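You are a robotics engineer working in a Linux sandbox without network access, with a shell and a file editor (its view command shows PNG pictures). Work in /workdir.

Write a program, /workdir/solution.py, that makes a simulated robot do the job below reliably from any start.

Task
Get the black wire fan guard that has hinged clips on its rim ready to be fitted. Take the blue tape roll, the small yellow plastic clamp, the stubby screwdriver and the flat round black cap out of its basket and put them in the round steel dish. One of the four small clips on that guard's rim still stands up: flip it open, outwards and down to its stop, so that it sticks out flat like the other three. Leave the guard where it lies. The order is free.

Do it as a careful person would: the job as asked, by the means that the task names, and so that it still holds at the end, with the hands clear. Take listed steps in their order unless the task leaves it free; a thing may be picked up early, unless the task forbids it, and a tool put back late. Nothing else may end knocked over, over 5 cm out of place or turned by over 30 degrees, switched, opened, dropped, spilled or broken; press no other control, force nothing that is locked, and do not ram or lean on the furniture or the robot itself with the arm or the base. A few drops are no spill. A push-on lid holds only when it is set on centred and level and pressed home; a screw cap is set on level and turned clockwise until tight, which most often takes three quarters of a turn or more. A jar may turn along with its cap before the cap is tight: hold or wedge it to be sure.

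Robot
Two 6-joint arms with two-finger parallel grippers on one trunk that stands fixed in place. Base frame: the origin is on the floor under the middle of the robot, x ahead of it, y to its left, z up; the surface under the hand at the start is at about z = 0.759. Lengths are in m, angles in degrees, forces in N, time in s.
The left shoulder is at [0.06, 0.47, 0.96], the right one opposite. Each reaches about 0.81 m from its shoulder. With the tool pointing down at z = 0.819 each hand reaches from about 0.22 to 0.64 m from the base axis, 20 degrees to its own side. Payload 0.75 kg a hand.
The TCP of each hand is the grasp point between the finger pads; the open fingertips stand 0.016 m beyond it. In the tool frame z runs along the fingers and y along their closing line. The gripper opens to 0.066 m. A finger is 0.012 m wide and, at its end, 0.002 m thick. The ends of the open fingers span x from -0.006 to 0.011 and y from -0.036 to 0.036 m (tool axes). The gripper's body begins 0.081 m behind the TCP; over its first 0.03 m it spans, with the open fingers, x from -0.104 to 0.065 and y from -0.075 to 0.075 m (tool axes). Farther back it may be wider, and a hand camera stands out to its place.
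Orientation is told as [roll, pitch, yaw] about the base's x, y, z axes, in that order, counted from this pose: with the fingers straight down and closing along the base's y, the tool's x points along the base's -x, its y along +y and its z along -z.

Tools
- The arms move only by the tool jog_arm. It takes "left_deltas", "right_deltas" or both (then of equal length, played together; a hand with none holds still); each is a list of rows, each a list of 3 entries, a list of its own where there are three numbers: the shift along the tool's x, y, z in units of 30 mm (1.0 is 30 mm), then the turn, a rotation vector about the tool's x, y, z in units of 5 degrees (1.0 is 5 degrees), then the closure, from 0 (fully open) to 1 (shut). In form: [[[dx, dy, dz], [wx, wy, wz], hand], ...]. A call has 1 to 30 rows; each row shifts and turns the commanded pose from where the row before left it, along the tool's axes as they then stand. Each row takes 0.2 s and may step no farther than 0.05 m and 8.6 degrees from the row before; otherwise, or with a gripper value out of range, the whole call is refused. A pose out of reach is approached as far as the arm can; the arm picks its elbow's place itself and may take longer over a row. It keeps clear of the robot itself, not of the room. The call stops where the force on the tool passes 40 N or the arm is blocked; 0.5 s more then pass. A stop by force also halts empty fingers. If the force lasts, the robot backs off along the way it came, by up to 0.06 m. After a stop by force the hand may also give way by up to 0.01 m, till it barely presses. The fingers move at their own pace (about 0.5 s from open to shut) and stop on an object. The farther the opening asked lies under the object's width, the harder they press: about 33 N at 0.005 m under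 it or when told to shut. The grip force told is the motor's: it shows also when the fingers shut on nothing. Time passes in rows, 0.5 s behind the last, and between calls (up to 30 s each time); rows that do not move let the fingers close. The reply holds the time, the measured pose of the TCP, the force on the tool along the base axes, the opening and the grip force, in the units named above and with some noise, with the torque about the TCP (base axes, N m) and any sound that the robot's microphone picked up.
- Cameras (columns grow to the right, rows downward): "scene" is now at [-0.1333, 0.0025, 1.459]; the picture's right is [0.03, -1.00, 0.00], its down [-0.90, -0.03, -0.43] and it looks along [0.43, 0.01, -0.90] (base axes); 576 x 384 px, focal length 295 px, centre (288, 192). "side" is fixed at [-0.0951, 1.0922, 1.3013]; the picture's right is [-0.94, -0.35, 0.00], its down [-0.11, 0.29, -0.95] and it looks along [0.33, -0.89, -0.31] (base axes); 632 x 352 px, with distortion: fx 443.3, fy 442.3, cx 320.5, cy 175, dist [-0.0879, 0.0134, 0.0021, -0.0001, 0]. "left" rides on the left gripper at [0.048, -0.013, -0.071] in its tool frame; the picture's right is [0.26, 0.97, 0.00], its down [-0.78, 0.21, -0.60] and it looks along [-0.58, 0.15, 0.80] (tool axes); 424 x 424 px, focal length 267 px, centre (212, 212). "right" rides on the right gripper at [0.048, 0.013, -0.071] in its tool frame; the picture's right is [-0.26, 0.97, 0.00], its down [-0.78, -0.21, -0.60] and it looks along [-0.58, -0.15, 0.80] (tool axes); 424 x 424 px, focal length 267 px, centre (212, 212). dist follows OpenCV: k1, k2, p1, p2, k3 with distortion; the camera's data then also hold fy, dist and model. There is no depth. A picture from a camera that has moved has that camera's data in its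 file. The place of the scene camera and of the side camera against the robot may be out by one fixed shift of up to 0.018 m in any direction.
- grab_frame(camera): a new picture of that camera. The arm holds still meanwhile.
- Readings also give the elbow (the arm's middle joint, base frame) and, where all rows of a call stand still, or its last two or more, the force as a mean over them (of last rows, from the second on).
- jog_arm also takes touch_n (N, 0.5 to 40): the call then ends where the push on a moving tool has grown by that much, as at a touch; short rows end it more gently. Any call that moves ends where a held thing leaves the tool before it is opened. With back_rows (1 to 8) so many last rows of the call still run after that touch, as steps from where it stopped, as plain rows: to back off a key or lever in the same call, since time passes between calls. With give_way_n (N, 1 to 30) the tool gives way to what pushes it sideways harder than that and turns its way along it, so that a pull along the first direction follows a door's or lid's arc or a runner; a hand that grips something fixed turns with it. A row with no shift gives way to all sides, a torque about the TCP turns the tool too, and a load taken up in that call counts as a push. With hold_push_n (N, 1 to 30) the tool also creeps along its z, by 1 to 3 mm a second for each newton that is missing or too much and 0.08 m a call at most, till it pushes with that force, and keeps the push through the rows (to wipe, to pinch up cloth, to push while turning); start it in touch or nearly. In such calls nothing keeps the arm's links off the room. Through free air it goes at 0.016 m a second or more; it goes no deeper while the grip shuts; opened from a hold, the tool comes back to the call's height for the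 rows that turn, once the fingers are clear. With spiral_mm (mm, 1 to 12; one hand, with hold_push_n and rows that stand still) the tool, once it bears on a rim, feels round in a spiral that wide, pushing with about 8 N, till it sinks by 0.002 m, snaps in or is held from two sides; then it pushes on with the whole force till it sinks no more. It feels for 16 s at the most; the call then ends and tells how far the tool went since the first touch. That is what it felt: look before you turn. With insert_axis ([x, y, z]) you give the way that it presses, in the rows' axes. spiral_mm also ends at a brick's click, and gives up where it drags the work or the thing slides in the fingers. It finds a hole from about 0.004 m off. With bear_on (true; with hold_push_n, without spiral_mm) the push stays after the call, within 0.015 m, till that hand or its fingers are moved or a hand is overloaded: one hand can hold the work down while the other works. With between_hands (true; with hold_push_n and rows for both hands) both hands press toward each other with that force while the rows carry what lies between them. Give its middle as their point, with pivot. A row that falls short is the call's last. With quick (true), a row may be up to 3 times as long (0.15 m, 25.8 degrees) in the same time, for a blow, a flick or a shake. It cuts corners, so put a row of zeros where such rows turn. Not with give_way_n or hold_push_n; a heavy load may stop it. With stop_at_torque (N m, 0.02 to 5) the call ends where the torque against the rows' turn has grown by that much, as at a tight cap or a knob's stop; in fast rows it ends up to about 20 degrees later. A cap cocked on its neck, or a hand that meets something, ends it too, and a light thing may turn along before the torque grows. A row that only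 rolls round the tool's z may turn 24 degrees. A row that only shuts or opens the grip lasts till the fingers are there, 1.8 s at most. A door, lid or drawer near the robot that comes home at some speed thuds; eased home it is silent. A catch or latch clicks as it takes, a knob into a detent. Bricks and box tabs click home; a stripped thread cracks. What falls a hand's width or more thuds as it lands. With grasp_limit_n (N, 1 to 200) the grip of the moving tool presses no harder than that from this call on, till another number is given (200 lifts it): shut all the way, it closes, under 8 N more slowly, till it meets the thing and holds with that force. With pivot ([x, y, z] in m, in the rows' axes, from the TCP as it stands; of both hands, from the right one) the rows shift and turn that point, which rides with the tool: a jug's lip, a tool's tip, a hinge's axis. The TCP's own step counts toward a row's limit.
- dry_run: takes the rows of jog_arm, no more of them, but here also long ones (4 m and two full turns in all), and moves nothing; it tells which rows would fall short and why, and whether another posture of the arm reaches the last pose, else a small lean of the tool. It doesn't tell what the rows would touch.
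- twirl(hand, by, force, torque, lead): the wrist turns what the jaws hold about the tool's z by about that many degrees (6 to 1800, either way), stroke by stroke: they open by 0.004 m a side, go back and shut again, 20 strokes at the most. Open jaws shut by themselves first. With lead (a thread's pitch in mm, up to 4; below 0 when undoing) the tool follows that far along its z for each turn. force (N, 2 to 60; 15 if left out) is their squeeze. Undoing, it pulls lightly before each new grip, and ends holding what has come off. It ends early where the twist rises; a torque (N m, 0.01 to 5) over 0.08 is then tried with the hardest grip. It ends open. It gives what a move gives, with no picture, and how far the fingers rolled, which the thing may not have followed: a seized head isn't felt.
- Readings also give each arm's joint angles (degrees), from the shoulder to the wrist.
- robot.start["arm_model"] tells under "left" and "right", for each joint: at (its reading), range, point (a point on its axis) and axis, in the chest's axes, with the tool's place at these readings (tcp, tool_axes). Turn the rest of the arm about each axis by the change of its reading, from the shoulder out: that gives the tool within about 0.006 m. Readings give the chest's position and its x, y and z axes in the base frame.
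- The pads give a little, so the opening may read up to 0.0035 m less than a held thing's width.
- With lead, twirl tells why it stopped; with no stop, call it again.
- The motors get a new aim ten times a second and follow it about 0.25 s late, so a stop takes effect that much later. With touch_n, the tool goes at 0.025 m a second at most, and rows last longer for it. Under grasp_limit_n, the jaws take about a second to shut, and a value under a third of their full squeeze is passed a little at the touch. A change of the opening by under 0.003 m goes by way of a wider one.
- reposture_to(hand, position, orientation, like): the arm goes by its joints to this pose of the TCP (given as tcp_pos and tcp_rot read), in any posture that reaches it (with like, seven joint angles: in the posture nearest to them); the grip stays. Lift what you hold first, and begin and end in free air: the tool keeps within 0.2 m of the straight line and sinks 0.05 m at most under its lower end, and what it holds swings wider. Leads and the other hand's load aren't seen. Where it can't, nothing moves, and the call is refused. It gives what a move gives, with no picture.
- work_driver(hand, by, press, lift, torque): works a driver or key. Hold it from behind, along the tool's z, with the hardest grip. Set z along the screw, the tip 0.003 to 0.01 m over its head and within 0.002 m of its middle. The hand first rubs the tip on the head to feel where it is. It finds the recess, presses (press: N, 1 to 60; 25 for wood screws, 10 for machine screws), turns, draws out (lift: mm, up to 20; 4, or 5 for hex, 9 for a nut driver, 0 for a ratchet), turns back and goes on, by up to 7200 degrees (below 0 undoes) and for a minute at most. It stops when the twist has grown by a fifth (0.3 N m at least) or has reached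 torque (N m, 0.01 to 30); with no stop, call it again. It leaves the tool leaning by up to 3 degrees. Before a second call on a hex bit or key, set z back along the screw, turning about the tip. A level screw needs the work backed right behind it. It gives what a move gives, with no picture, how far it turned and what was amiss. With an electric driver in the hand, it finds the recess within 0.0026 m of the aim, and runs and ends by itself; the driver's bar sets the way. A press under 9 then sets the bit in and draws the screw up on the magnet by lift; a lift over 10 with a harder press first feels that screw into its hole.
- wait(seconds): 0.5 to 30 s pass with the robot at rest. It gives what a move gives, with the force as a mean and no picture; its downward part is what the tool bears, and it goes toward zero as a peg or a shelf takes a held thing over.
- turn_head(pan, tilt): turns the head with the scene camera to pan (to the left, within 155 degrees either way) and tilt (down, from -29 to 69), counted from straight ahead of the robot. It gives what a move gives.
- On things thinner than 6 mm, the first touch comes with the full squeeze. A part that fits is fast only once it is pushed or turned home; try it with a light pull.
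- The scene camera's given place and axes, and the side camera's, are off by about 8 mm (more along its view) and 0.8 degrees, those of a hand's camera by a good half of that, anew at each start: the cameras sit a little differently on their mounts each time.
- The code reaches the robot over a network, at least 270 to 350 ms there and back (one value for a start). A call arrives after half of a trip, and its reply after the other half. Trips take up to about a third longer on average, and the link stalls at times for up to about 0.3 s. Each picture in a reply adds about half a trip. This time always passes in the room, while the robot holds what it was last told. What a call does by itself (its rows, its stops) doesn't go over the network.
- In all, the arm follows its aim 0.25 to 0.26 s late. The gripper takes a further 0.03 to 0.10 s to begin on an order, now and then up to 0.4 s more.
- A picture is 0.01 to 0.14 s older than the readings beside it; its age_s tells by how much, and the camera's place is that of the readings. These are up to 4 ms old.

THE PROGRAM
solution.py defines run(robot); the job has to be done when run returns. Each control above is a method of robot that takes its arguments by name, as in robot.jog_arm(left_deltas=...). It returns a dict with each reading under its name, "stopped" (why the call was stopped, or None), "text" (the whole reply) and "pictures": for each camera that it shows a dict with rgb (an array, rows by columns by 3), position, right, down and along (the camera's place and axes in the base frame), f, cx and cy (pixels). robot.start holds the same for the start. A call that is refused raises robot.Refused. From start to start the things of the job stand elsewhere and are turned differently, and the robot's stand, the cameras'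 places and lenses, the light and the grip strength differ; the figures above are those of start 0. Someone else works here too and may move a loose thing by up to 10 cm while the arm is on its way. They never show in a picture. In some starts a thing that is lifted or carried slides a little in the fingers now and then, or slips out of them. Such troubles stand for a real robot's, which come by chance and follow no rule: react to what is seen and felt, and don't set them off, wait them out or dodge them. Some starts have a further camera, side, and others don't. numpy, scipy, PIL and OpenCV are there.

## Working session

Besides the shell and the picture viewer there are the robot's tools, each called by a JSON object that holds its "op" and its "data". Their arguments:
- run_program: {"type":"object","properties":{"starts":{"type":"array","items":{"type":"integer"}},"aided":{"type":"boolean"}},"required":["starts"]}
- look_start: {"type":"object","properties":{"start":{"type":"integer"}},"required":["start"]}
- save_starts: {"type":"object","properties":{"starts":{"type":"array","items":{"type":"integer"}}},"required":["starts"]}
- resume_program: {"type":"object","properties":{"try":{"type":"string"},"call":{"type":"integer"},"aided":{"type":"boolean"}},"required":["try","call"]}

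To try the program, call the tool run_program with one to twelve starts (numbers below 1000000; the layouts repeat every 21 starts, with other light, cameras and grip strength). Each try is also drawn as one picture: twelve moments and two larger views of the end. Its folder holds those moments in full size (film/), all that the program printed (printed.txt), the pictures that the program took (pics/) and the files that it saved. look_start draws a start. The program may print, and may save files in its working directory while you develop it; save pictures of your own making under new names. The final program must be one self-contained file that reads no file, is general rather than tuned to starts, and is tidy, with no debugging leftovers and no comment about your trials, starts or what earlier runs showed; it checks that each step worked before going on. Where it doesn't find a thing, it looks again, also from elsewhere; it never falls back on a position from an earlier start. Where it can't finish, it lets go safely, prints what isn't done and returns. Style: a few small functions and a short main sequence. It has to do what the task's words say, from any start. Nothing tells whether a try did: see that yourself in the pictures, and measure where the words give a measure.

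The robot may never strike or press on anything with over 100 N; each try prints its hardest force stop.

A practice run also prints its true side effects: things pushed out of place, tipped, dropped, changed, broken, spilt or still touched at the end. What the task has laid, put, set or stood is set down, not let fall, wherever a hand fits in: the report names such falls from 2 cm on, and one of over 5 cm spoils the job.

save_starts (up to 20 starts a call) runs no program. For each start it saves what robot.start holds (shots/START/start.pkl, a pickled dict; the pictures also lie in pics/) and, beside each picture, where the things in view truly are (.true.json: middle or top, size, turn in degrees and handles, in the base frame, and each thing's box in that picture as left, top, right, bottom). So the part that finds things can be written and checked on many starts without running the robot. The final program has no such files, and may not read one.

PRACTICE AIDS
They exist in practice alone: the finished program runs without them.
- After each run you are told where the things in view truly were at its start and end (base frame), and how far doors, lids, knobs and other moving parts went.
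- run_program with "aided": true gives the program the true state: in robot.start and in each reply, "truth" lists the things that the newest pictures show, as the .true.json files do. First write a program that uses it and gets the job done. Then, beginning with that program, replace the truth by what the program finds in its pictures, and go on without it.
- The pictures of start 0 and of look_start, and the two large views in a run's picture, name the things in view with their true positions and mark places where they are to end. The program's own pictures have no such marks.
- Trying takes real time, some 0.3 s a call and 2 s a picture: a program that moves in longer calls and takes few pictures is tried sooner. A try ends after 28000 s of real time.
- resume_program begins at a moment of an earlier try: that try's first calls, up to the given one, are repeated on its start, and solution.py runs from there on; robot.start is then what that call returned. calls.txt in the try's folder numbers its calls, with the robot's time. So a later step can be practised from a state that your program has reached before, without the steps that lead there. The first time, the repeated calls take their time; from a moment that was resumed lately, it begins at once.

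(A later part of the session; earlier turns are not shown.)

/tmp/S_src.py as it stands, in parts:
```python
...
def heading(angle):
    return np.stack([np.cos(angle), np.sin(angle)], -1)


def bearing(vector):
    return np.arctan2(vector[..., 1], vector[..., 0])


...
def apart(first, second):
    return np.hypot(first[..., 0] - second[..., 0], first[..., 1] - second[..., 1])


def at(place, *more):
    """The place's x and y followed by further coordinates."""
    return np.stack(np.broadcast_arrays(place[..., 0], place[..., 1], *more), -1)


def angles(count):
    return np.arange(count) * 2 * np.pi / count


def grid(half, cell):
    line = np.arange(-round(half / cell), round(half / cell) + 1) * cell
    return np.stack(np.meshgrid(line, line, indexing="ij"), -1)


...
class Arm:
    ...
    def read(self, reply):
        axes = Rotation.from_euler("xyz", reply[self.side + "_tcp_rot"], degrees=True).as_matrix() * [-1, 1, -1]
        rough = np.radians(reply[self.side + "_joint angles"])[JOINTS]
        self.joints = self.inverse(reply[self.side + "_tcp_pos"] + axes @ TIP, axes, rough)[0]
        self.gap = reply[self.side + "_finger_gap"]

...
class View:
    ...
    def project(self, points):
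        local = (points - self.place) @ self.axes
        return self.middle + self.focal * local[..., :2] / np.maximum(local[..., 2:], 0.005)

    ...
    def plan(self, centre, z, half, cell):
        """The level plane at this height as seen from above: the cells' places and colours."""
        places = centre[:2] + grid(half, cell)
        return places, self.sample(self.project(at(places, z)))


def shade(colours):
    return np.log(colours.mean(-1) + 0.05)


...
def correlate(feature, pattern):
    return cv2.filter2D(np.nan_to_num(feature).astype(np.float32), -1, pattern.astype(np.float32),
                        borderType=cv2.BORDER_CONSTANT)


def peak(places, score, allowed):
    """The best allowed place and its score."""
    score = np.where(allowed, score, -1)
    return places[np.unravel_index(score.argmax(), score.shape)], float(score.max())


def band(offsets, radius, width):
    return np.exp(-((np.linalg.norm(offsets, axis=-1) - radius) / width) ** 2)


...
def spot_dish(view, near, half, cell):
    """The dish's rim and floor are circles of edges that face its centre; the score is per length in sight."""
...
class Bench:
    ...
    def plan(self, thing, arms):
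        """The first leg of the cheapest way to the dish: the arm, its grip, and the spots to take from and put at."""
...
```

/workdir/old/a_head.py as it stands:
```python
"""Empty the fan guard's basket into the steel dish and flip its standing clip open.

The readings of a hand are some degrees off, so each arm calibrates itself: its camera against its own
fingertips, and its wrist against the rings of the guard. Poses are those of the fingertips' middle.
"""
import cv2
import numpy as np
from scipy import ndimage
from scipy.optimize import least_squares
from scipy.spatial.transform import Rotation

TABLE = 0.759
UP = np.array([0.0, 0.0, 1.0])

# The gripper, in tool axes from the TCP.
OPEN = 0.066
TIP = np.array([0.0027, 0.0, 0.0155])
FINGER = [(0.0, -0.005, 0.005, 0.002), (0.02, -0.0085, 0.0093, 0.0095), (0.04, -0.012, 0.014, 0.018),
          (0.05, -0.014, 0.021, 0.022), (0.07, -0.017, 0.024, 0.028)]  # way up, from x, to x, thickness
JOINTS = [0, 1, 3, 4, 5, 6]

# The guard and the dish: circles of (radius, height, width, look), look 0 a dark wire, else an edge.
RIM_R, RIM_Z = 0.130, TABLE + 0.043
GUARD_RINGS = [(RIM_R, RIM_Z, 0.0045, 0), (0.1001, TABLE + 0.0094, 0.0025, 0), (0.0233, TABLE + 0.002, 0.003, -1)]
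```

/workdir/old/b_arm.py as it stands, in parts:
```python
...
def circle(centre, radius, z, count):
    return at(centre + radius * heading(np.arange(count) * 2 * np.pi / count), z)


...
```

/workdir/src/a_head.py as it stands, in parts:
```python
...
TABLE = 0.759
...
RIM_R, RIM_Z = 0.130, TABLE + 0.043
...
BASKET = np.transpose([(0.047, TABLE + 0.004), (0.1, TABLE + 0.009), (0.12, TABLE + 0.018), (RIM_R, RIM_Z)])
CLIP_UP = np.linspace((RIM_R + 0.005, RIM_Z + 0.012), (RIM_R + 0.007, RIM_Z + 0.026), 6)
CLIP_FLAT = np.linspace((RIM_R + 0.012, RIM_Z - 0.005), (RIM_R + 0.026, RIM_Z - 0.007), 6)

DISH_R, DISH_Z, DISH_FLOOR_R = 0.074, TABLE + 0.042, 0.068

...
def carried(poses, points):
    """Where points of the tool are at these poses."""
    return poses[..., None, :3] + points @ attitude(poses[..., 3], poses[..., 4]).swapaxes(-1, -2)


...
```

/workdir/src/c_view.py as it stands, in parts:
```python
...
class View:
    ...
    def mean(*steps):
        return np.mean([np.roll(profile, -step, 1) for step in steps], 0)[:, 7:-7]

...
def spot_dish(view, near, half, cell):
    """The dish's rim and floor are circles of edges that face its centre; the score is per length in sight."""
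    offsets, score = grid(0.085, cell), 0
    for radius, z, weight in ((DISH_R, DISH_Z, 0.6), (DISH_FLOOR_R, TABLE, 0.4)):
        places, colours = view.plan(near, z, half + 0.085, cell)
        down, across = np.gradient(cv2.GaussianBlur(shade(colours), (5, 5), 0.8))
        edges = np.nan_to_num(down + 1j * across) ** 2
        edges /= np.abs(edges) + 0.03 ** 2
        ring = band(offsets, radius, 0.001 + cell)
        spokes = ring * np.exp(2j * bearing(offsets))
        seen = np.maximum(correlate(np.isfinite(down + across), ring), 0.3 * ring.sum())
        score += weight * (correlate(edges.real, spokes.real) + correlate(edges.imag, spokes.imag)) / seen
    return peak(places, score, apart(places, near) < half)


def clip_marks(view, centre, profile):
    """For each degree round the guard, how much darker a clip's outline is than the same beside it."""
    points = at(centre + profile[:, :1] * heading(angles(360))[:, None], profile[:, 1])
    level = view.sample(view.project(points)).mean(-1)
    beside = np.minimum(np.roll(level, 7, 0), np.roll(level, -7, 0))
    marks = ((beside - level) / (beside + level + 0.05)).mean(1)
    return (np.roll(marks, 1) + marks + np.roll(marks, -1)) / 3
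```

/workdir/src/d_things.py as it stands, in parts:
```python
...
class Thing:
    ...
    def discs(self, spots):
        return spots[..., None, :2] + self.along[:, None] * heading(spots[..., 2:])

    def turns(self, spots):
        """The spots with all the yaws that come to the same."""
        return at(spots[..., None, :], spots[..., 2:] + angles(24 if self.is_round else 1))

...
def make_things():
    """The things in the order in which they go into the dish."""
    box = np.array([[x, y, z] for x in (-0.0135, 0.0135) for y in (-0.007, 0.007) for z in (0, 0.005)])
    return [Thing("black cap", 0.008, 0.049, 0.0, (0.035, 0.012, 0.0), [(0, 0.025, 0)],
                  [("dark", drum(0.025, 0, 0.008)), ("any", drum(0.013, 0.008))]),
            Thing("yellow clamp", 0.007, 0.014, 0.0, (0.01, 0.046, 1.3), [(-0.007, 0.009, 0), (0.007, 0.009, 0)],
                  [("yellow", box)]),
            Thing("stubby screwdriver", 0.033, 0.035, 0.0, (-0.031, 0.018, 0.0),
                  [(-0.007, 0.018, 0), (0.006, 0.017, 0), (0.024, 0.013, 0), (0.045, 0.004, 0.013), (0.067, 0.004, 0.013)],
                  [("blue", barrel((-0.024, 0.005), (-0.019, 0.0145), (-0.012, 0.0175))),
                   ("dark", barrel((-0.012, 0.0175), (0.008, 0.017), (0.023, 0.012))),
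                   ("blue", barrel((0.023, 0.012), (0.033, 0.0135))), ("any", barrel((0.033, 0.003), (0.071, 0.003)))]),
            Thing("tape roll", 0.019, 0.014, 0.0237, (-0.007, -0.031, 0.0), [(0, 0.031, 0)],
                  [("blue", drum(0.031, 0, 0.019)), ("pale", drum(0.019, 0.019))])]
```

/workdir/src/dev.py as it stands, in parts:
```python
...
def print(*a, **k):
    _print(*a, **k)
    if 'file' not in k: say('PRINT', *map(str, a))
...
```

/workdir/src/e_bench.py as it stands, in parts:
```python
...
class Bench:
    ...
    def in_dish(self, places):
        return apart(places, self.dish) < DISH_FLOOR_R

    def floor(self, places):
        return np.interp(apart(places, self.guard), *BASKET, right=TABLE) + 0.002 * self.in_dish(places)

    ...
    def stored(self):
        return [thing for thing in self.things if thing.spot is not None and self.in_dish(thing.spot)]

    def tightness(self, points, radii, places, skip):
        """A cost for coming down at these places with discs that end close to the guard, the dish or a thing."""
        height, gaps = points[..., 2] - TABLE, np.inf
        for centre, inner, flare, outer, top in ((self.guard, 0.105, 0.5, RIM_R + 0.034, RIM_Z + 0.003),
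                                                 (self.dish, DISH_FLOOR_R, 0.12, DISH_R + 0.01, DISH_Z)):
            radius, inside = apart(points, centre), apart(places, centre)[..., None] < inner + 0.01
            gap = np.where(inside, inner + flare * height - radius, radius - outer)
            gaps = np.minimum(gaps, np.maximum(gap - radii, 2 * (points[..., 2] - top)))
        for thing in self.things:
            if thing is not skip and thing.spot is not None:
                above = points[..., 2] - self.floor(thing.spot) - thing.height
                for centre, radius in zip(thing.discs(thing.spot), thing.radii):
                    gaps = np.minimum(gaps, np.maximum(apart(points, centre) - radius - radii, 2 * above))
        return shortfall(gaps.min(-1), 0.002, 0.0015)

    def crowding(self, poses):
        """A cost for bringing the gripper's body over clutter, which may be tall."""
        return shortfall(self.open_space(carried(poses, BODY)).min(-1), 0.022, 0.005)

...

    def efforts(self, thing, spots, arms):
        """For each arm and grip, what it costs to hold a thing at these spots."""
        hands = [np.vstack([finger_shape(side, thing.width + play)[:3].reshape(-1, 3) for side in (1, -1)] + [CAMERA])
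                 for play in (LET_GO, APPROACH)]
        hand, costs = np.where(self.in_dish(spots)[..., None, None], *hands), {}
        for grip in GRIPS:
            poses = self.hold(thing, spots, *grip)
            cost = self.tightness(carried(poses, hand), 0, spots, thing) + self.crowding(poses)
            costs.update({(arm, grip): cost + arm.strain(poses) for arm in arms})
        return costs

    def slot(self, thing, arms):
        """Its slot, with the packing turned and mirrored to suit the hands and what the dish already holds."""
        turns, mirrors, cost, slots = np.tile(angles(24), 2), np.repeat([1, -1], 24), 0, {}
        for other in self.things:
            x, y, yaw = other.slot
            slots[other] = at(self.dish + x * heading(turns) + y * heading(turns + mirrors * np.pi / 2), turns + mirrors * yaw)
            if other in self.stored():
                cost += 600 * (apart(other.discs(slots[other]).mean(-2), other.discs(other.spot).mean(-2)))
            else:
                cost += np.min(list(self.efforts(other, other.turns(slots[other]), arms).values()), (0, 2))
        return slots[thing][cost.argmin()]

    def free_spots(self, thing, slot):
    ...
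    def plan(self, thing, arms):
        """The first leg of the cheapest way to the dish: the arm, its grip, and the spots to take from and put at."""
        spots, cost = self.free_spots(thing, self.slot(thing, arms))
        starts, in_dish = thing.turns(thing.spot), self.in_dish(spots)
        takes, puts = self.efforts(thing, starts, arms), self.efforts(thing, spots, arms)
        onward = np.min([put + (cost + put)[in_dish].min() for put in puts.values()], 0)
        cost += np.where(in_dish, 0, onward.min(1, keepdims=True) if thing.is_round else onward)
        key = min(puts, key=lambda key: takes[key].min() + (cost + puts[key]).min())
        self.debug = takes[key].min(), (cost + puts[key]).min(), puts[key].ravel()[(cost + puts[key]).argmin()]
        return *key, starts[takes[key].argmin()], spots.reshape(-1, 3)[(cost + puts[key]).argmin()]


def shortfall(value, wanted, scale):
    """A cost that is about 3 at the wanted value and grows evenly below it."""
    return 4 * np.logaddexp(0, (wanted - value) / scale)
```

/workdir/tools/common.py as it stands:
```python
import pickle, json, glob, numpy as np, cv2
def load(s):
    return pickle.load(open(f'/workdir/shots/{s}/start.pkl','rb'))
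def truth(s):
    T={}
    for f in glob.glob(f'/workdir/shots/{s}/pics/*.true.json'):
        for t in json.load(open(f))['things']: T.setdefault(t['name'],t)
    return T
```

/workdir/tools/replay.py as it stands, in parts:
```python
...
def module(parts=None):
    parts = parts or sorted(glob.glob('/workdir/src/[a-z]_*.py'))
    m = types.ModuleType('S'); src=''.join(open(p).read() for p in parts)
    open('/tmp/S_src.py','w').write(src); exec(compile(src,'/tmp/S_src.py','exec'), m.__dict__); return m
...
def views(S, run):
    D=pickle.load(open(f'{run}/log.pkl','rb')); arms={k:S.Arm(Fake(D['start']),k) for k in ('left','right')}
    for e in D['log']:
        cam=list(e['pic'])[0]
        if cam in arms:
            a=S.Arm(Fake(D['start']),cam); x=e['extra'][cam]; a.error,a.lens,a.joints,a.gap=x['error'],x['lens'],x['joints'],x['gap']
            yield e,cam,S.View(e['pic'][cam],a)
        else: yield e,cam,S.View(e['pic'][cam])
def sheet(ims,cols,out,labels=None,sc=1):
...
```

View /tmp/a.png

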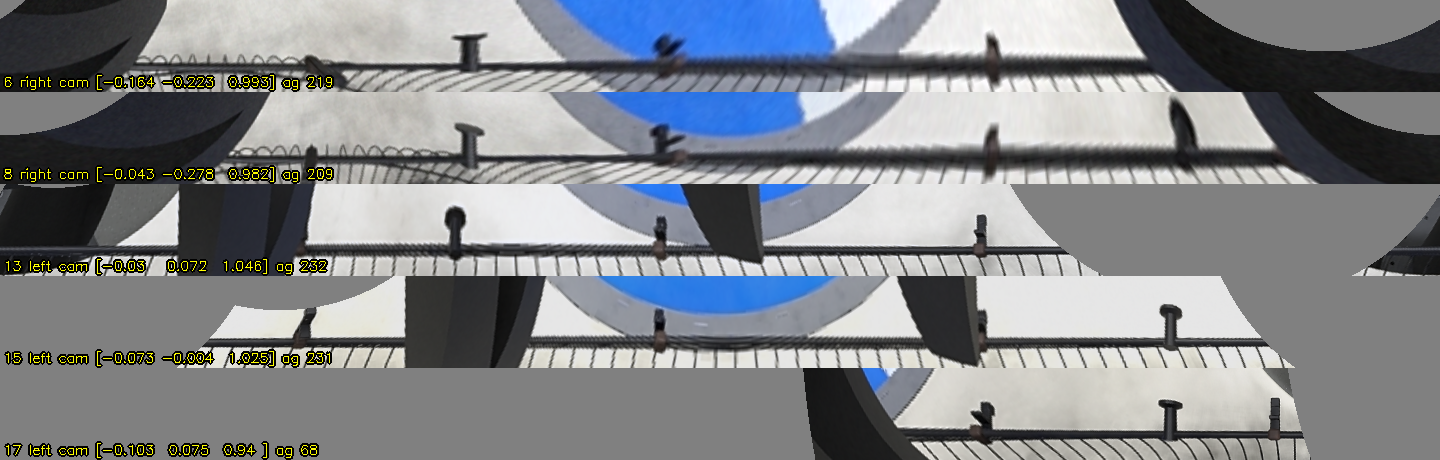

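```bash
cd /workdir; export OMP_NUM_THREADS=1; cat > /tmp/v3.py <<'E'
import sys; sys.path.insert(0,'tools')
from replay import *
S=module()
V={e['n']:(e,c,v) for e,c,v in views(S,'runs/007_start0')}
ims=[];lab=[]
for n in (10,136,218,275,354,413):
    e,c,v=V[n]
    d=S.spot_dish(v,e['dish'],0.03,0.001)[0]
    # refine rim
    im=v.whole.copy(); im=cv2.resize(im,None,fx=2,fy=2,interpolation=cv2.INTER_CUBIC)
    for r,z,col in ((0.074,0.801,(255,0,0)),(0.068,0.759,(0,255,0)),(0.0635,0.773,(255,255,0))):
        for p in v.project(S.at(d+r*S.heading(S.angles(48)),z)): cv2.circle(im,(int(round(2*p[0]+.5)),int(round(2*p[1]+.5))),1,col,-1)
    c0=v.project(S.at(d,0.79))*2; x0=int(np.clip(c0[0]-300,0,248)); y0=int(np.clip(c0[1]-300,0,248))
    ims.append(im[y0:y0+600,x0:x0+600]); lab.append(f'{n} cam {np.round(v.place-np.r_[d,0],3)}')
sheet(ims,3,'/tmp/a.png',lab,0.8)
E
python /tmp/v3.py
```

```text
(no output)
```

View /tmp/a.png

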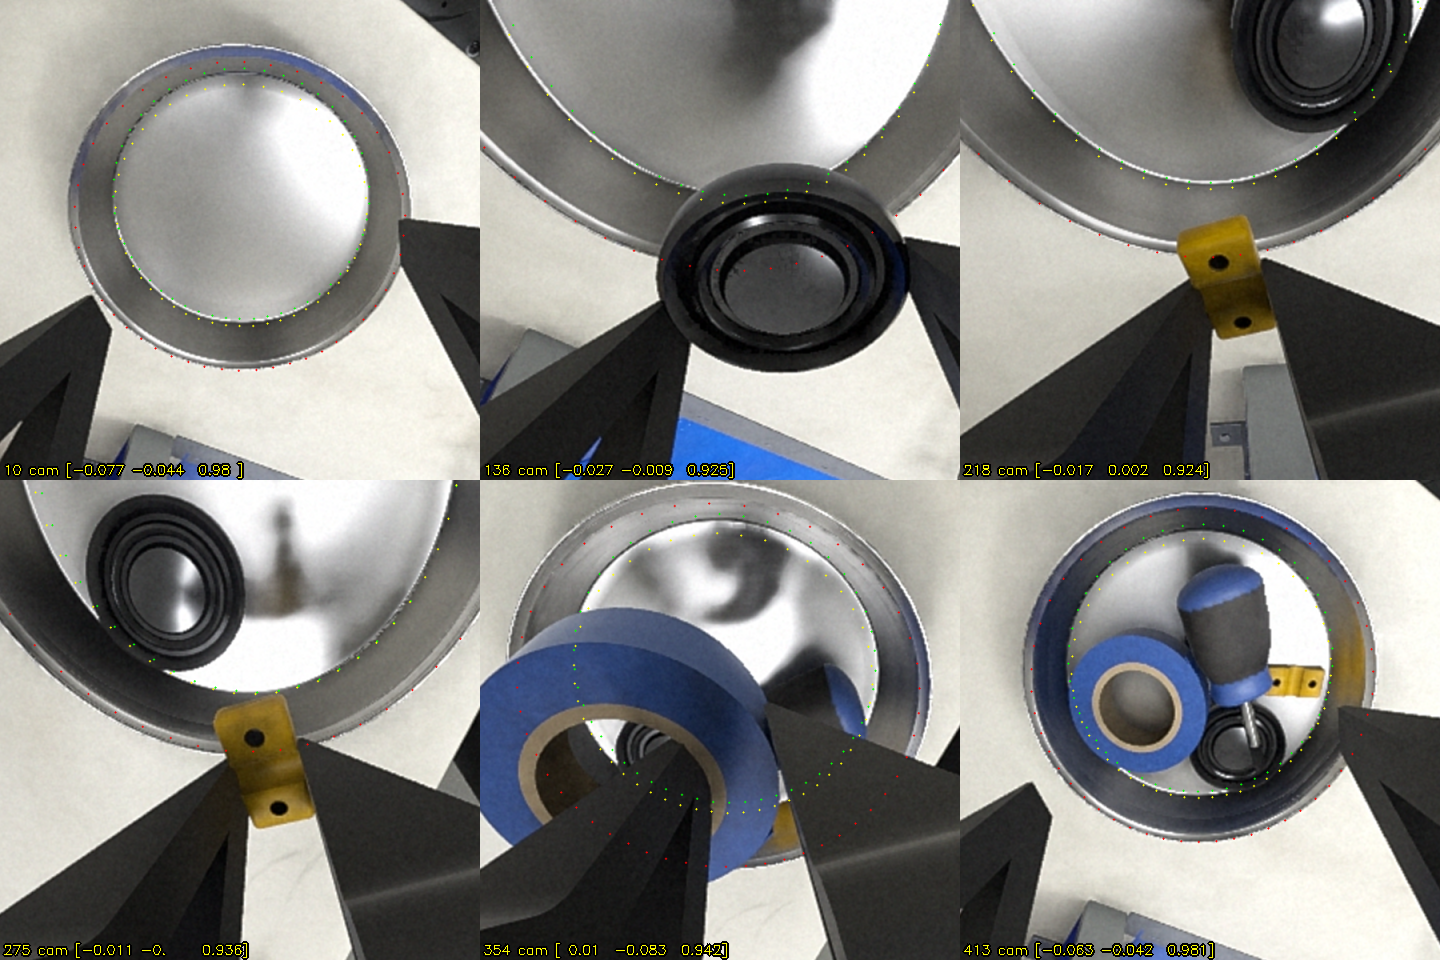

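```bash
cd /workdir; export OMP_NUM_THREADS=1; cat > /tmp/v4.py <<'E'
import sys; sys.path.insert(0,'tools')
from replay import *
S=module()
V={e['n']:(e,c,v) for e,c,v in views(S,'runs/007_start0')}
def fit(v,near,z,rs,w=0.0008):
    cell=0.0005; places,col=v.plan(near,z,0.1,cell)
    d,a=np.gradient(cv2.GaussianBlur(S.shade(col),(5,5),1.0)); ed=np.nan_to_num(d+1j*a)**2; ed/=np.abs(ed)+0.02**2
    off=S.grid(0.085,cell); out=[]
    for r in rs:
        ring=S.band(off,r,w); sp=ring*np.exp(2j*S.bearing(off))
        sc=(S.correlate(ed.real,sp.real)+S.correlate(ed.imag,sp.imag))/ring.sum()
        p,s=S.peak(places,sc,S.apart(places,near)<0.015); out.append((round(s,2),round(r,4),p.round(4)))
    return out
for n in (10,32,98,158):
    e,c,v=V[n]; d=S.spot_dish(v,e['dish'],0.03,0.001)[0]
    print(n,d, v.place)
    print(' rim',sorted(fit(v,d,0.801,np.arange(0.069,0.079,0.0005)),key=lambda t:-t[0])[:3])
    for z in (0.759,0.766,0.773): print(' floor',z,max(fit(v,d,z,np.arange(0.056,0.072,0.001)),key=lambda t:t[0]))
E
python /tmp/v4.py
```

```text
10 [ 0.361 -0.172] [ 0.28375012 -0.21587311  0.98022976]
 rim [(0.72, np.float64(0.076), array([ 0.359 , -0.1735])), (0.7, np.float64(0.0755), array([ 0.3585, -0.1735])), (0.67, np.float64(0.0725), array([ 0.3555, -0.1745]))]
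 floor 0.759 (0.84, np.float64(0.068), array([ 0.3635, -0.1705]))
 floor 0.766 (0.85, np.float64(0.066), array([ 0.361, -0.172]))
 floor 0.773 (0.85, np.float64(0.064), array([ 0.3585, -0.1735]))
32 [ 0.361 -0.171] [ 0.28385398 -0.21763564  0.98246965]
 rim [(0.73, np.float64(0.076), array([ 0.3585, -0.1725])), (0.72, np.float64(0.0755), array([ 0.3585, -0.173 ])), (0.7, np.float64(0.0745), array([ 0.357 , -0.1735]))]
 floor 0.759 (0.86, np.float64(0.068), array([ 0.3635, -0.17  ]))
 floor 0.766 (0.87, np.float64(0.066), array([ 0.361 , -0.1715]))
 floor 0.773 (0.87, np.float64(0.064), array([ 0.3585, -0.173 ]))
98 [ 0.36  -0.172] [ 0.284401   -0.21578322  0.98006157]
 rim [(0.72, np.float64(0.076), array([ 0.3575, -0.174 ])), (0.7, np.float64(0.0765), array([ 0.358, -0.174])), (0.68, np.float64(0.073), array([ 0.3545, -0.1755]))]
 floor 0.759 (0.81, np.float64(0.068), array([ 0.362, -0.171]))
 floor 0.766 (0.84, np.float64(0.066), array([ 0.36  , -0.1725]))
 floor 0.773 (0.86, np.float64(0.064), array([ 0.3575, -0.174 ]))
158 [ 0.36 -0.17] [ 0.29162317 -0.21437514  0.97847071]
 rim [(0.76, np.float64(0.076), array([ 0.358, -0.172])), (0.71, np.float64(0.0755), array([ 0.358, -0.172])), (0.7, np.float64(0.0745), array([ 0.3565, -0.1725]))]
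 floor 0.759 (0.83, np.float64(0.068), array([ 0.3625, -0.169 ]))
 floor 0.766 (0.85, np.float64(0.066), array([ 0.36  , -0.1705]))
 floor 0.773 (0.87, np.float64(0.064), array([ 0.358, -0.172]))
```

```bash
cd /workdir; export OMP_NUM_THREADS=1; cat tools/plansim.py; cat > /tmp/pack.py <<'E'
import numpy as np
from scipy.optimize import differential_evolution
R=0.064; FL=0.27
def h(a): return np.array([np.cos(a),np.sin(a)])
SD=[(-0.007, 0.018, 0.008), (0.006, 0.017, 0.008), (0.024, 0.013, 0.008), (0.045, 0.004, 0.013), (0.067, 0.004, 0.013)]
def gaps(v,over):
    C=v[0:2];K=v[2:4];ka=v[4];Sx=np.array([v[5],v[6]]);T=v[7:9]
    g={}
    Kd=[K+s*0.007*h(ka) for s in (1,-1)]; Sd=[Sx+[x,0] for x,_,_ in SD]
    n=np.linalg.norm
    g['Cw']=R-n(C)-0.025; g['Kw']=min(R-n(k)-0.009 for k in Kd); g['Tw']=R-n(T)-0.031
    g['Sw']=min(R+FL*u-n(s)-r for s,(x,r,u) in zip(Sd,SD))
    g['CK']=min(n(C-k)-0.034 for k in Kd)
    g['SC']=min(n(C-s)-0.025-r+0.002 for s,(x,r,u) in zip(Sd[:3],SD))
    g['SK']=min(n(k-s)-0.009-r+0.002 for s,(x,r,u) in zip(Sd[:3],SD) for k in Kd)
    g['TS']=min(n(T-s)-0.031-r for s,(x,r,u) in zip(Sd,SD))
    g['TK']=min(n(T-k)-0.04 for k in Kd)
    g['TC']=n(T-C)-0.056+over
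    # fingers: screwdriver's vs wall, clamp's vs wall and cap
    for s in (1,-1):
        g['Sf%d'%s]=min(R+FL*z-n(Sx+[x,s*(0.021+t)]) for x in (-0.008,0.008) for z,t in ((0.008,0.002),(0.028,0.0095)))+0.002
        f=[(K+x*h(ka)+s*(0.0105+t)*h(ka+np.pi/2),z) for x in (-0.008,0.008) for z,t in ((0,0.002),(0.02,0.0095),(0.028,0.013))]
        g['Kf%d'%s]=min(R+FL*z-n(p) for p,z in f)+0.002
    return g
for over in (0.0,0.015,0.025,0.035,0.06):
    best=None
    for seed in range(2):
        r=differential_evolution(lambda v:-min(gaps(v,over).values()),[(-.04,.04),(-.04,.04),(-.055,.055),(-.055,.055),(0,np.pi),(-.05,.02),(0,.045),(-.035,.035),(-.035,.035)],seed=seed,maxiter=120,popsize=10,tol=1e-4,polish=False)
        if best is None or r.fun<best.fun: best=r
    print(over,round(-best.fun*1e3,1),best.x.round(4),{k:round(x*1e3,1) for k,x in gaps(best.x,over).items()},flush=True)
E
python /tmp/pack.py
```

```text
import sys,time; sys.path.insert(0,'/workdir/tools')
from replay import *
from common import *
S=module(); np.set_printoptions(precision=3,suppress=True,linewidth=200)
NAMES=dict(zip(("stubby screwdriver","black cap","tape roll","yellow clamp"),('stubby screwdriver','base cap','insulating tape','plain yoke clamp')))
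ims=[];lab=[]
for s in map(int,sys.argv[2:]):
    st=load(s); T=truth(s); v=S.View(st['pictures']['scene']); B=S.Bench(); t0=time.time(); ok=B.chart(v)
    g0=np.array(T['rear fan guard']['centre'][:2]); d0=np.array(T['steel parts dish']['centre'][:2])
    print(s,ok,np.round(B.scores,2),g0,d0,((B.guard-g0)*1e3).round(),((B.dish-d0-B.guard+g0)*1e3).round(),round(time.time()-t0,1))
    if sys.argv[1]=='chart': continue
    arms=[S.Arm(Fake(st),k) for k in ('left','right')]
    for a in arms: a.error[2:4]=B.guard-g0
    for t in B.things:
        k=T[NAMES[t.name]]; y=np.radians(k['yaw']); t.spot=np.r_[np.array(k['centre'][:2])+B.guard-g0-(0.0235*S.heading(y) if 'screw' in t.name else 0),y]
    mid=(B.guard+B.dish)/2+[0,-0.02]; c=0.0011
    p,col=v.plan(mid,S.TABLE,0.24,c); im=np.nan_to_num(col*200).clip(0,255).astype(np.uint8).copy()
    im[np.abs(B.open_space(p))<0.006]=(255,0,0); im[np.abs(B.look_up(B.to_edge,p)-0.005)<0.002]=(0,160,0)
    px=lambda q: tuple(int(x) for x in ((q[:2]-p[0,0])/c)[::-1])
    cv2.circle(im,px(B.dish),int(S.DISH_FLOOR_R/c),(255,255,255),1)
    for t in B.things:
        for leg in range(3):
            t0=time.time(); arm,grip,a,b=B.plan(t,arms); t.spot=b
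            pa,pb=B.hold(t,a,*grip),B.hold(t,b,*grip)
            el=[int(np.degrees(arm.inverse(q[:3]+[0,0,0.07],S.attitude(*q[3:]),arm.joints,arm.error)[0][2])) for q in (pa,pb)]
            gap=0.002-0.0015*np.log(np.expm1(B.tightness(S.at(t.discs(b),B.floor(b)+t.under),t.radii,b,t)/4))
            print('   ',t.name[-6:],arm.side[0],'lean',grip[1],'yaw',np.degrees(S.wrap(np.array([pa[3],pb[3]]))).round(),'dish' if B.in_dish(b) else b[:2],'cost',np.round(B.debug,1),'gap',round(gap*1e3,1),'body',round(B.open_space(S.carried(pb,S.BODY)).min(),3),'elbow',el,round(time.time()-t0,1))
            colr=(255,0,255) if arm.side=='left' else (0,255,255)
            for q,r in zip(t.discs(b),t.radii): cv2.circle(im,px(q),int(r/c),colr,1)
            f=S.carried(pb,np.array([[0,-t.width/2-0.006,0],[0,t.width/2+0.006,0]])); cv2.line(im,px(f[0]),px(f[1]),(255,255,0),1)
            if B.in_dish(b): break
    ims.append(im[::-1,::-1]); lab.append(s)
if ims: sheet(ims,4,'/tmp/a.png',lab)
0.0 4.2 [ 0.0339  0.0077  0.0265 -0.036   0.7903 -0.0227  0.0315 -0.0191 -0.0211] {'Cw': np.float64(4.2), 'Kw': np.float64(8.7), 'Tw': np.float64(4.5), 'Sw': np.float64(4.9), 'CK': np.float64(4.8), 'SC': np.float64(4.3), 'SK': np.float64(49.4), 'TS': np.float64(4.6), 'TK': np.float64(5.3), 'TC': np.float64(4.3), 'Sf1': np.float64(4.4), 'Kf1': np.float64(31.0), 'Sf-1': np.float64(36.3), 'Kf-1': np.float64(4.3)}
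0.015 6.2 [-0.0271 -0.0185  0.0258  0.0352  1.7483 -0.0235  0.0287  0.0202 -0.0176] {'Cw': np.float64(6.2), 'Kw': np.float64(6.3), 'Tw': np.float64(6.2), 'Sw': np.float64(6.3), 'CK': np.float64(37.5), 'SC': np.float64(6.3), 'SK': np.float64(6.5), 'TS': np.float64(6.4), 'TK': np.float64(6.4), 'TC': np.float64(6.3), 'Sf1': np.float64(6.5), 'Kf1': np.float64(23.4), 'Sf-1': np.float64(36.2), 'Kf-1': np.float64(6.6)}
0.025 7.4 [-0.025  -0.0194  0.03    0.0297  1.6144 -0.0208  0.029   0.0134 -0.0217] {'Cw': np.float64(7.4), 'Kw': np.float64(7.8), 'Tw': np.float64(7.5), 'Sw': np.float64(8.0), 'CK': np.float64(35.5), 'SC': np.float64(7.5), 'SK': np.float64(7.6), 'TS': np.float64(7.7), 'TK': np.float64(7.5), 'TC': np.float64(7.4), 'Sf1': np.float64(7.5), 'Kf1': np.float64(25.1), 'Sf-1': np.float64(38.7), 'Kf-1': np.float64(7.8)}
0.035 7.4 [ 0.024  -0.0198  0.0373  0.0199  2.8412 -0.0207  0.029  -0.0039 -0.0253] {'Cw': np.float64(7.9), 'Kw': np.float64(7.5), 'Tw': np.float64(7.4), 'Sw': np.float64(8.0), 'CK': np.float64(8.3), 'SC': np.float64(17.1), 'SK': np.float64(8.2), 'TS': np.float64(7.4), 'TK': np.float64(18.5), 'TC': np.float64(7.4), 'Sf1': np.float64(7.5), 'Kf1': np.float64(24.4), 'Sf-1': np.float64(38.8), 'Kf-1': np.float64(8.0)}
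0.06 8.3 [-0.0151 -0.0247  0.0368  0.0169  2.218  -0.0198  0.0286  0.007  -0.0237] {'Cw': np.float64(10.1), 'Kw': np.float64(12.5), 'Tw': np.float64(8.3), 'Sw': np.float64(8.3), 'CK': np.float64(32.6), 'SC': np.float64(13.3), 'SK': np.float64(8.9), 'TS': np.float64(8.3), 'TK': np.float64(8.8), 'TC': np.float64(26.1), 'Sf1': np.float64(8.3), 'Kf1': np.float64(34.2), 'Sf-1': np.float64(39.9), 'Kf-1': np.float64(8.3)}
```

```bash
cd /workdir; export OMP_NUM_THREADS=1; python - <<'E'
import re
def sub(path, old, new, cnt=1):
    s=open(path).read(); assert s.count(old)>=1, (path, old); open(path,'w').write(s.replace(old,new) if cnt==0 else s.replace(old,new,cnt))
sub('src/a_head.py','''CLIP_UP = np.linspace''','''CLIPS, PINS = np.array([0, 90, 170, 244]), np.array([39, 218])  # degrees round the rim from one of the clips
STUB = np.linspace((RIM_R + 0.006, RIM_Z), (RIM_R + 0.013, RIM_Z - 0.002), 4)
CLIP_UP = np.linspace''')
sub('src/a_head.py','''DISH_R, DISH_Z, DISH_FLOOR_R = 0.074, TABLE + 0.042, 0.068''','''DISH_R, DISH_Z, DISH_FLOOR_R, DISH_FLOOR_Z = 0.0755, TABLE + 0.042, 0.064, TABLE + 0.014''')
sub('src/c_view.py','(DISH_FLOOR_R, TABLE, 0.4)','(DISH_FLOOR_R, DISH_FLOOR_Z, 0.4)')
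sub('src/c_view.py','''    return (np.roll(marks, 1) + marks + np.roll(marks, -1)) / 3
''','''    return (np.roll(marks, 1) + marks + np.roll(marks, -1)) / 3


def find_clips(views, centre):
    """The clips' angles, from the uneven spacing of what sticks out of the rim; the least flat one comes first."""
    def marks(profile):
        each = np.array([clip_marks(view, centre, profile) for view in views])
        return ndimage.maximum_filter1d(np.nansum(each, 0) / np.maximum(np.isfinite(each).sum(0), 1), 3, mode="wrap")

    stubs, lying = np.maximum(marks(STUB), 0) ** 0.5, marks(CLIP_FLAT) - marks(CLIP_UP)
    clips = (CLIPS + np.argmax(sum(np.roll(stubs, -offset) for offset in np.r_[CLIPS, PINS]))) % 360
    return np.radians(clips[np.argsort(lying[clips])])
''')
sub('src/d_things.py','(0.035, 0.012, 0.0)','(-0.025, -0.0194, 0.0)')
sub('src/d_things.py','(0.01, 0.046, 1.3)','(0.03, 0.0297, 1.6)')
sub('src/d_things.py','(-0.031, 0.018, 0.0)','(-0.021, 0.029, 0.0)')
sub('src/d_things.py','(-0.007, -0.031, 0.0)','(0.0134, -0.0217, 0.0)')
sub('src/e_bench.py','''        return np.interp(apart(places, self.guard), *BASKET, right=TABLE) + 0.002 * self.in_dish(places)''',
'''        return np.where(self.in_dish(places), DISH_FLOOR_Z, np.interp(apart(places, self.guard), *BASKET, right=TABLE))''')
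s=open('src/e_bench.py').read()
a=s.index('    def tightness'); b=s.index('    def crowding')
s=s[:a]+'''    def neighbours(self, thing):
        """The other things and their spots. In the dish, a tall thing may come to lie partly on a thin one."""
        return {other: other.spot for other in self.things if other is not thing and other.spot is not None
                and not (other.is_thin and not thing.is_thin and self.in_dish(other.spot))}

    def tightness(self, points, radii, places, neighbours):
        """A cost for coming down at these places with discs that end close to the guard, the dish or a thing."""
        gaps = np.inf
        for centre, inner, bottom, flare, outer, top in (
                (self.guard, 0.105, TABLE, 0.5, RIM_R + 0.034, RIM_Z + 0.003),
                (self.dish, DISH_FLOOR_R, DISH_FLOOR_Z, 0.27, DISH_R + 0.009, DISH_Z)):
            radius, inside = apart(points, centre), apart(places, centre)[..., None] < inner + 0.01
            gap = np.where(inside, inner + flare * (points[..., 2] - bottom) - radius, radius - outer)
            gaps = np.minimum(gaps, np.maximum(gap - radii, 2 * (points[..., 2] - top)))
        for thing, spots in neighbours.items():
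            above = points[..., 2] - self.floor(spots)[..., None] - thing.height
            for centres, radius in zip(np.moveaxis(thing.discs(spots), -2, 0), thing.radii):
                gaps = np.minimum(gaps, np.maximum(apart(points, centres[..., None, :]) - radius - radii, 2 * above))
        return shortfall(gaps.min(-1), 0.002, 0.0015)

'''+s[b:]
s=s.replace("def efforts(self, thing, spots, arms):","def efforts(self, thing, spots, arms, neighbours):").replace("self.tightness(carried(poses, hand), 0, spots, thing)","self.tightness(carried(poses, hand), 0, spots, neighbours)")
s=s.replace('''            if other in self.stored():
                cost += 600 * (apart(other.discs(slots[other]).mean(-2), other.discs(other.spot).mean(-2)))
            else:
                cost += np.min(list(self.efforts(other, other.turns(slots[other]), arms).values()), (0, 2))
''','''            if other in self.stored():
                cost += 600 * (apart(other.discs(slots[other]).mean(-2), other.discs(other.spot).mean(-2)))
            else:
                earlier = {one: slots[one][:, None] for one in slots if one is not other and one.is_thin <= other.is_thin}
                cost += np.min(list(self.efforts(other, other.turns(slots[other]), arms, earlier).values()), (0, 2))
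''')
s=s.replace("spots, thing)\n        cost += np.where","spots, self.neighbours(thing))\n        cost += np.where")
s=s.replace("takes, puts = self.efforts(thing, starts, arms), self.efforts(thing, spots, arms)","takes, puts = (self.efforts(thing, where, arms, self.neighbours(thing)) for where in (starts, spots))")
open('src/e_bench.py','w').write(s)
sub('tools/plansim.py','t.radii,b,t)/4','t.radii,b,B.neighbours(t))/4')
E
timeout 550 python tools/plansim.py plan 0 2 5 8 9 11 12 18 | cut -c1-170
```

```text
0 True [0.66 0.62] [0.36 0.23] [ 0.338 -0.155] [ 12. -18.] [-2. -1.] 0.8
    ck cap l lean 0.0 yaw [-90. -60.] [ 0.335 -0.006] cost [0.2 5.4 0. ] gap 32.1 body 0.085 elbow [93, 66] 0.6
    ck cap r lean 0.0 yaw [60. 75.] dish cost [0.  0.2 0.1] gap 7.4 body 0.085 elbow [56, 92] 0.6
     clamp l lean 0.0 yaw [-45. -92.] [ 0.335 -0.006] cost [0.  5.6 0.1] gap 41.2 body 0.125 elbow [107, 66] 0.8
     clamp r lean 0.0 yaw [88. 43.] dish cost [0.1 0.3 0.1] gap 6.7 body 0.081 elbow [57, 109] 0.7
    driver l lean 0.2 yaw [  0. -60.] [ 0.335 -0.006] cost [0.4 6.5 0.3] gap 23.4 body 0.095 elbow [120, 81] 0.5
    driver r lean 0.0 yaw [120. 120.] dish cost [0.2 0.9 0.2] gap 8.6 body 0.129 elbow [56, 104] 0.4
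    e roll l lean 0.0 yaw [-45. -60.] [ 0.347 -0.006] cost [0.  5.8 0. ] gap 24.4 body 0.09 elbow [122, 62] 0.4
    e roll r lean 0.0 yaw [75. 45.] dish cost [0.1 0.6 0. ] gap 4.9 body 0.05 elbow [56, 94] 0.4
2 True [0.59 0.5 ] [0.41 0.18] [ 0.461 -0.11 ] [ 2. 10.] [9. 0.] 0.6
    ck cap l lean 0.0 yaw [-90. -90.] [ 0.342 -0.005] cost [ 0.2 14.6  0.3] gap 18.2 body 0.153 elbow [70, 51] 0.4
    ck cap r lean 0.4 yaw [60.  0.] dish cost [1.3 7.3 5.1] gap 11.9 body 0.02 elbow [92, 72] 0.4
     clamp l lean 0.0 yaw [ -45. -107.] [0.342 0.007] cost [0.  6.2 0.2] gap 15.5 body 0.15 elbow [89, 57] 0.6
     clamp r lean 0.0 yaw [73. 73.] dish cost [0.  0.5 0.4] gap 7.4 body 0.045 elbow [58, 74] 0.6
    driver l lean 0.2 yaw [  0. -90.] [ 0.354 -0.018] cost [0.4 7.3 0.4] gap 26.6 body 0.144 elbow [103, 60] 0.4
    driver r lean 0.2 yaw [90. 75.] dish cost [0.4 1.  0.6] gap 5.7 body 0.04 elbow [78, 71] 0.4
    e roll l lean 0.0 yaw [ -45. -135.] [ 0.354 -0.018] cost [0.  8.3 0.3] gap 20.3 body 0.145 elbow [105, 54] 0.3
    e roll r lean 0.0 yaw [ 60. 105.] dish cost [0.  2.4 2.3] gap 7.5 body 0.025 elbow [65, 66] 0.3
5 True [0.69 0.54] [0.36 0.18] [ 0.425 -0.105] [-8.  6.] [ 1. -3.] 0.6
    ck cap l lean 0.0 yaw [-90. -75.] [ 0.285 -0.021] cost [ 0.4 16.7  0.1] gap 28.1 body 0.127 elbow [82, 57] 0.4
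    ck cap r lean 0.4 yaw [60.  0.] dish cost [1.3 9.7 8.6] gap 11.2 body 0.015 elbow [101, 94] 0.4
     clamp l lean 0.4 yaw [-45. -73.] dish cost [1.3 3.1 2.5] gap 8.6 body 0.032 elbow [119, 49] 0.6
    driver l lean 0.0 yaw [ 0. 15.] [ 0.285 -0.021] cost [0.4 7.  0.3] gap 21.2 body 0.1 elbow [104, 57] 0.3
    driver r lean 0.0 yaw [15. 90.] dish cost [0.1 1.  0.3] gap 6.8 body 0.038 elbow [76, 80] 0.3
    e roll l lean 0.0 yaw [-45. -75.] [ 0.297 -0.021] cost [ 0.  18.8  0.1] gap 18.6 body 0.135 elbow [114, 55] 0.3
    e roll r lean 0.0 yaw [  60. -180.] dish cost [ 0.  13.2 12.1] gap 3.8 body 0.01 elbow [73, 55] 0.3
8 True [0.42 0.56] [0.36 0.13] [ 0.374 -0.123] [2. 6.] [-6. -1.] 0.6
    ck cap r lean 0.4 yaw [30. 45.] dish cost [3.9 1.8 1.7] gap 7.4 body 0.087 elbow [44, 118] 0.3
     clamp l lean 0.4 yaw [-45. -58.] dish cost [1.3 4.8 4.2] gap 12.4 body 0.035 elbow [109, 43] 0.4
    driver l lean 0.0 yaw [ 0. 60.] [0.341 0.072] cost [ 0.4 10.3  0.4] gap 15.3 body 0.061 elbow [95, 79] 0.3
    driver r lean 0.2 yaw [60. 15.] dish cost [0.6 1.  0.5] gap 6.0 body 0.078 elbow [50, 96] 0.2
    e roll l lean 0.0 yaw [-45. -60.] [0.329 0.084] cost [ 0.  10.4  0. ] gap 14.8 body 0.062 elbow [105, 83] 0.2
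    e roll r lean 0.2 yaw [90. 90.] dish cost [0.6 1.4 0.4] gap 5.6 body 0.09 elbow [50, 101] 0.2
9 True [0.57 0.47] [0.41 0.18] [ 0.471 -0.093] [-6.  0.] [ 3. -5.] 0.4
    ck cap l lean 0.0 yaw [-90. -90.] [ 0.336 -0.009] cost [ 0.3 18.4  0.2] gap 11.9 body 0.144 elbow [70, 53] 0.2
    ck cap r lean 0.0 yaw [60. 90.] dish cost [ 0.  12.3  7.2] gap 9.6 body 0.014 elbow [60, 60] 0.2
     clamp l lean 0.0 yaw [ -45. -103.] [ 0.323 -0.009] cost [0.  7.3 0.1] gap 25.5 body 0.16 elbow [89, 57] 0.4
     clamp r lean 0.0 yaw [77. 92.] dish cost [0.  1.5 1.3] gap 6.5 body 0.036 elbow [63, 46] 0.4
    driver l lean 0.2 yaw [ 0. 15.] [ 0.336 -0.022] cost [0.4 8.4 0.7] gap 16.2 body 0.117 elbow [103, 53] 0.2
    driver r lean 0.0 yaw [15. 90.] dish cost [0.5 1.6 0.9] gap 5.4 body 0.03 elbow [65, 65] 0.2
    e roll l lean 0.0 yaw [ -45. -120.] [ 0.348 -0.022] cost [ 0.  19.2  0.2] gap 14.0 body 0.139 elbow [105, 55] 0.2
    e roll r lean 0.4 yaw [60.  0.] dish cost [ 1.3 12.1 10.5] gap 3.8 body 0.011 elbow [92, 63] 0.2
11 True [0.66 0.51] [0.41 0.18] [ 0.458 -0.091] [10.  4.] [-0. -1.] 0.5
    ck cap l lean 0.0 yaw [-90. -90.] [ 0.344 -0.002] cost [ 0.2 13.1  0.1] gap 11.9 body 0.145 elbow [70, 57] 0.2
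    ck cap r lean 0.4 yaw [60.  0.] dish cost [1.3 5.7 5.1] gap 9.7 body 0.02 elbow [91, 69] 0.3
     clamp l lean 0.0 yaw [-45. -92.] [ 0.344 -0.002] cost [0.  6.2 0.1] gap 21.4 body 0.15 elbow [88, 57] 0.5
     clamp r lean 0.0 yaw [88. 73.] dish cost [0.1 0.4 0.3] gap 7.4 body 0.049 elbow [61, 73] 0.5
    driver l lean 0.0 yaw [  0. -90.] [ 0.344 -0.002] cost [0.4 7.  0.1] gap 12.5 body 0.145 elbow [94, 56] 0.3
    driver r lean 0.0 yaw [90. 75.] dish cost [0.1 1.  0.7] gap 5.7 body 0.04 elbow [61, 53] 0.2
    e roll l lean 0.0 yaw [ -45. -105.] [ 0.356 -0.014] cost [0.  7.8 0.1] gap 13.4 body 0.165 elbow [105, 56] 0.2
    e roll r lean 0.0 yaw [ 60. 105.] dish cost [0.  1.9 1.8] gap 7.5 body 0.027 elbow [63, 65] 0.2
12 True [0.56 0.52] [0.41 0.23] [ 0.48  -0.035] [ 0. 20.] [ 0. -1.] 0.5
    ck cap l lean 0.0 yaw [-90. -75.] [0.345 0.042] cost [ 0.2 23.5  0. ] gap 28.9 body 0.124 elbow [81, 65] 0.3
    ck cap r lean 0.4 yaw [60.  0.] dish cost [ 1.3 16.5 14.2] gap 13.3 body 0.007 elbow [82, 47] 0.3
     clamp l lean 0.4 yaw [-45. -73.] dish cost [1.3 2.7 2.1] gap 15.0 body 0.035 elbow [120, 48] 0.5
    driver l lean 0.2 yaw [   0. -105.] [0.345 0.054] cost [ 0.4 16.4  0.5] gap 17.0 body 0.135 elbow [110, 79] 0.3
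    driver r lean 0.4 yaw [ 75. -30.] dish cost [1.3 9.  8.2] gap 6.1 body 0.015 elbow [77, 51] 0.3
    e roll l lean 0.4 yaw [-45. -75.] dish cost [1.3 1.8 1.7] gap 7.5 body 0.035 elbow [133, 55] 0.3
18 True [0.44 0.6 ] [0.41 0.13] [ 0.358 -0.114] [  0. -20.] [ 0. -2.] 0.5
    ck cap l lean 0.0 yaw [ -90. -135.] [0.421 0.049] cost [ 0.4 12.5  0.3] gap 12.9 body 0.047 elbow [55, 62] 0.4
    ck cap r lean 0.4 yaw [ 60. -45.] dish cost [2.  1.7 1.6] gap 7.4 body 0.102 elbow [49, 90] 0.4
     clamp l lean 0.4 yaw [-45. -77.] dish cost [1.3 1.9 1.6] gap 5.8 body 0.13 elbow [102, 63] 0.5
    driver l lean 0.0 yaw [ 0. 60.] [0.384 0.049] cost [ 0.4 12.6  0.3] gap 17.1 body 0.067 elbow [85, 71] 0.4
    driver r lean 0.4 yaw [ 60. 135.] dish cost [1.3 2.7 1.6] gap 6.6 body 0.061 elbow [58, 81] 0.4
    e roll l lean 0.4 yaw [-45. -90.] dish cost [1.3 6.9 4.1] gap 2.0 body 0.169 elbow [118, 43] 0.3
```

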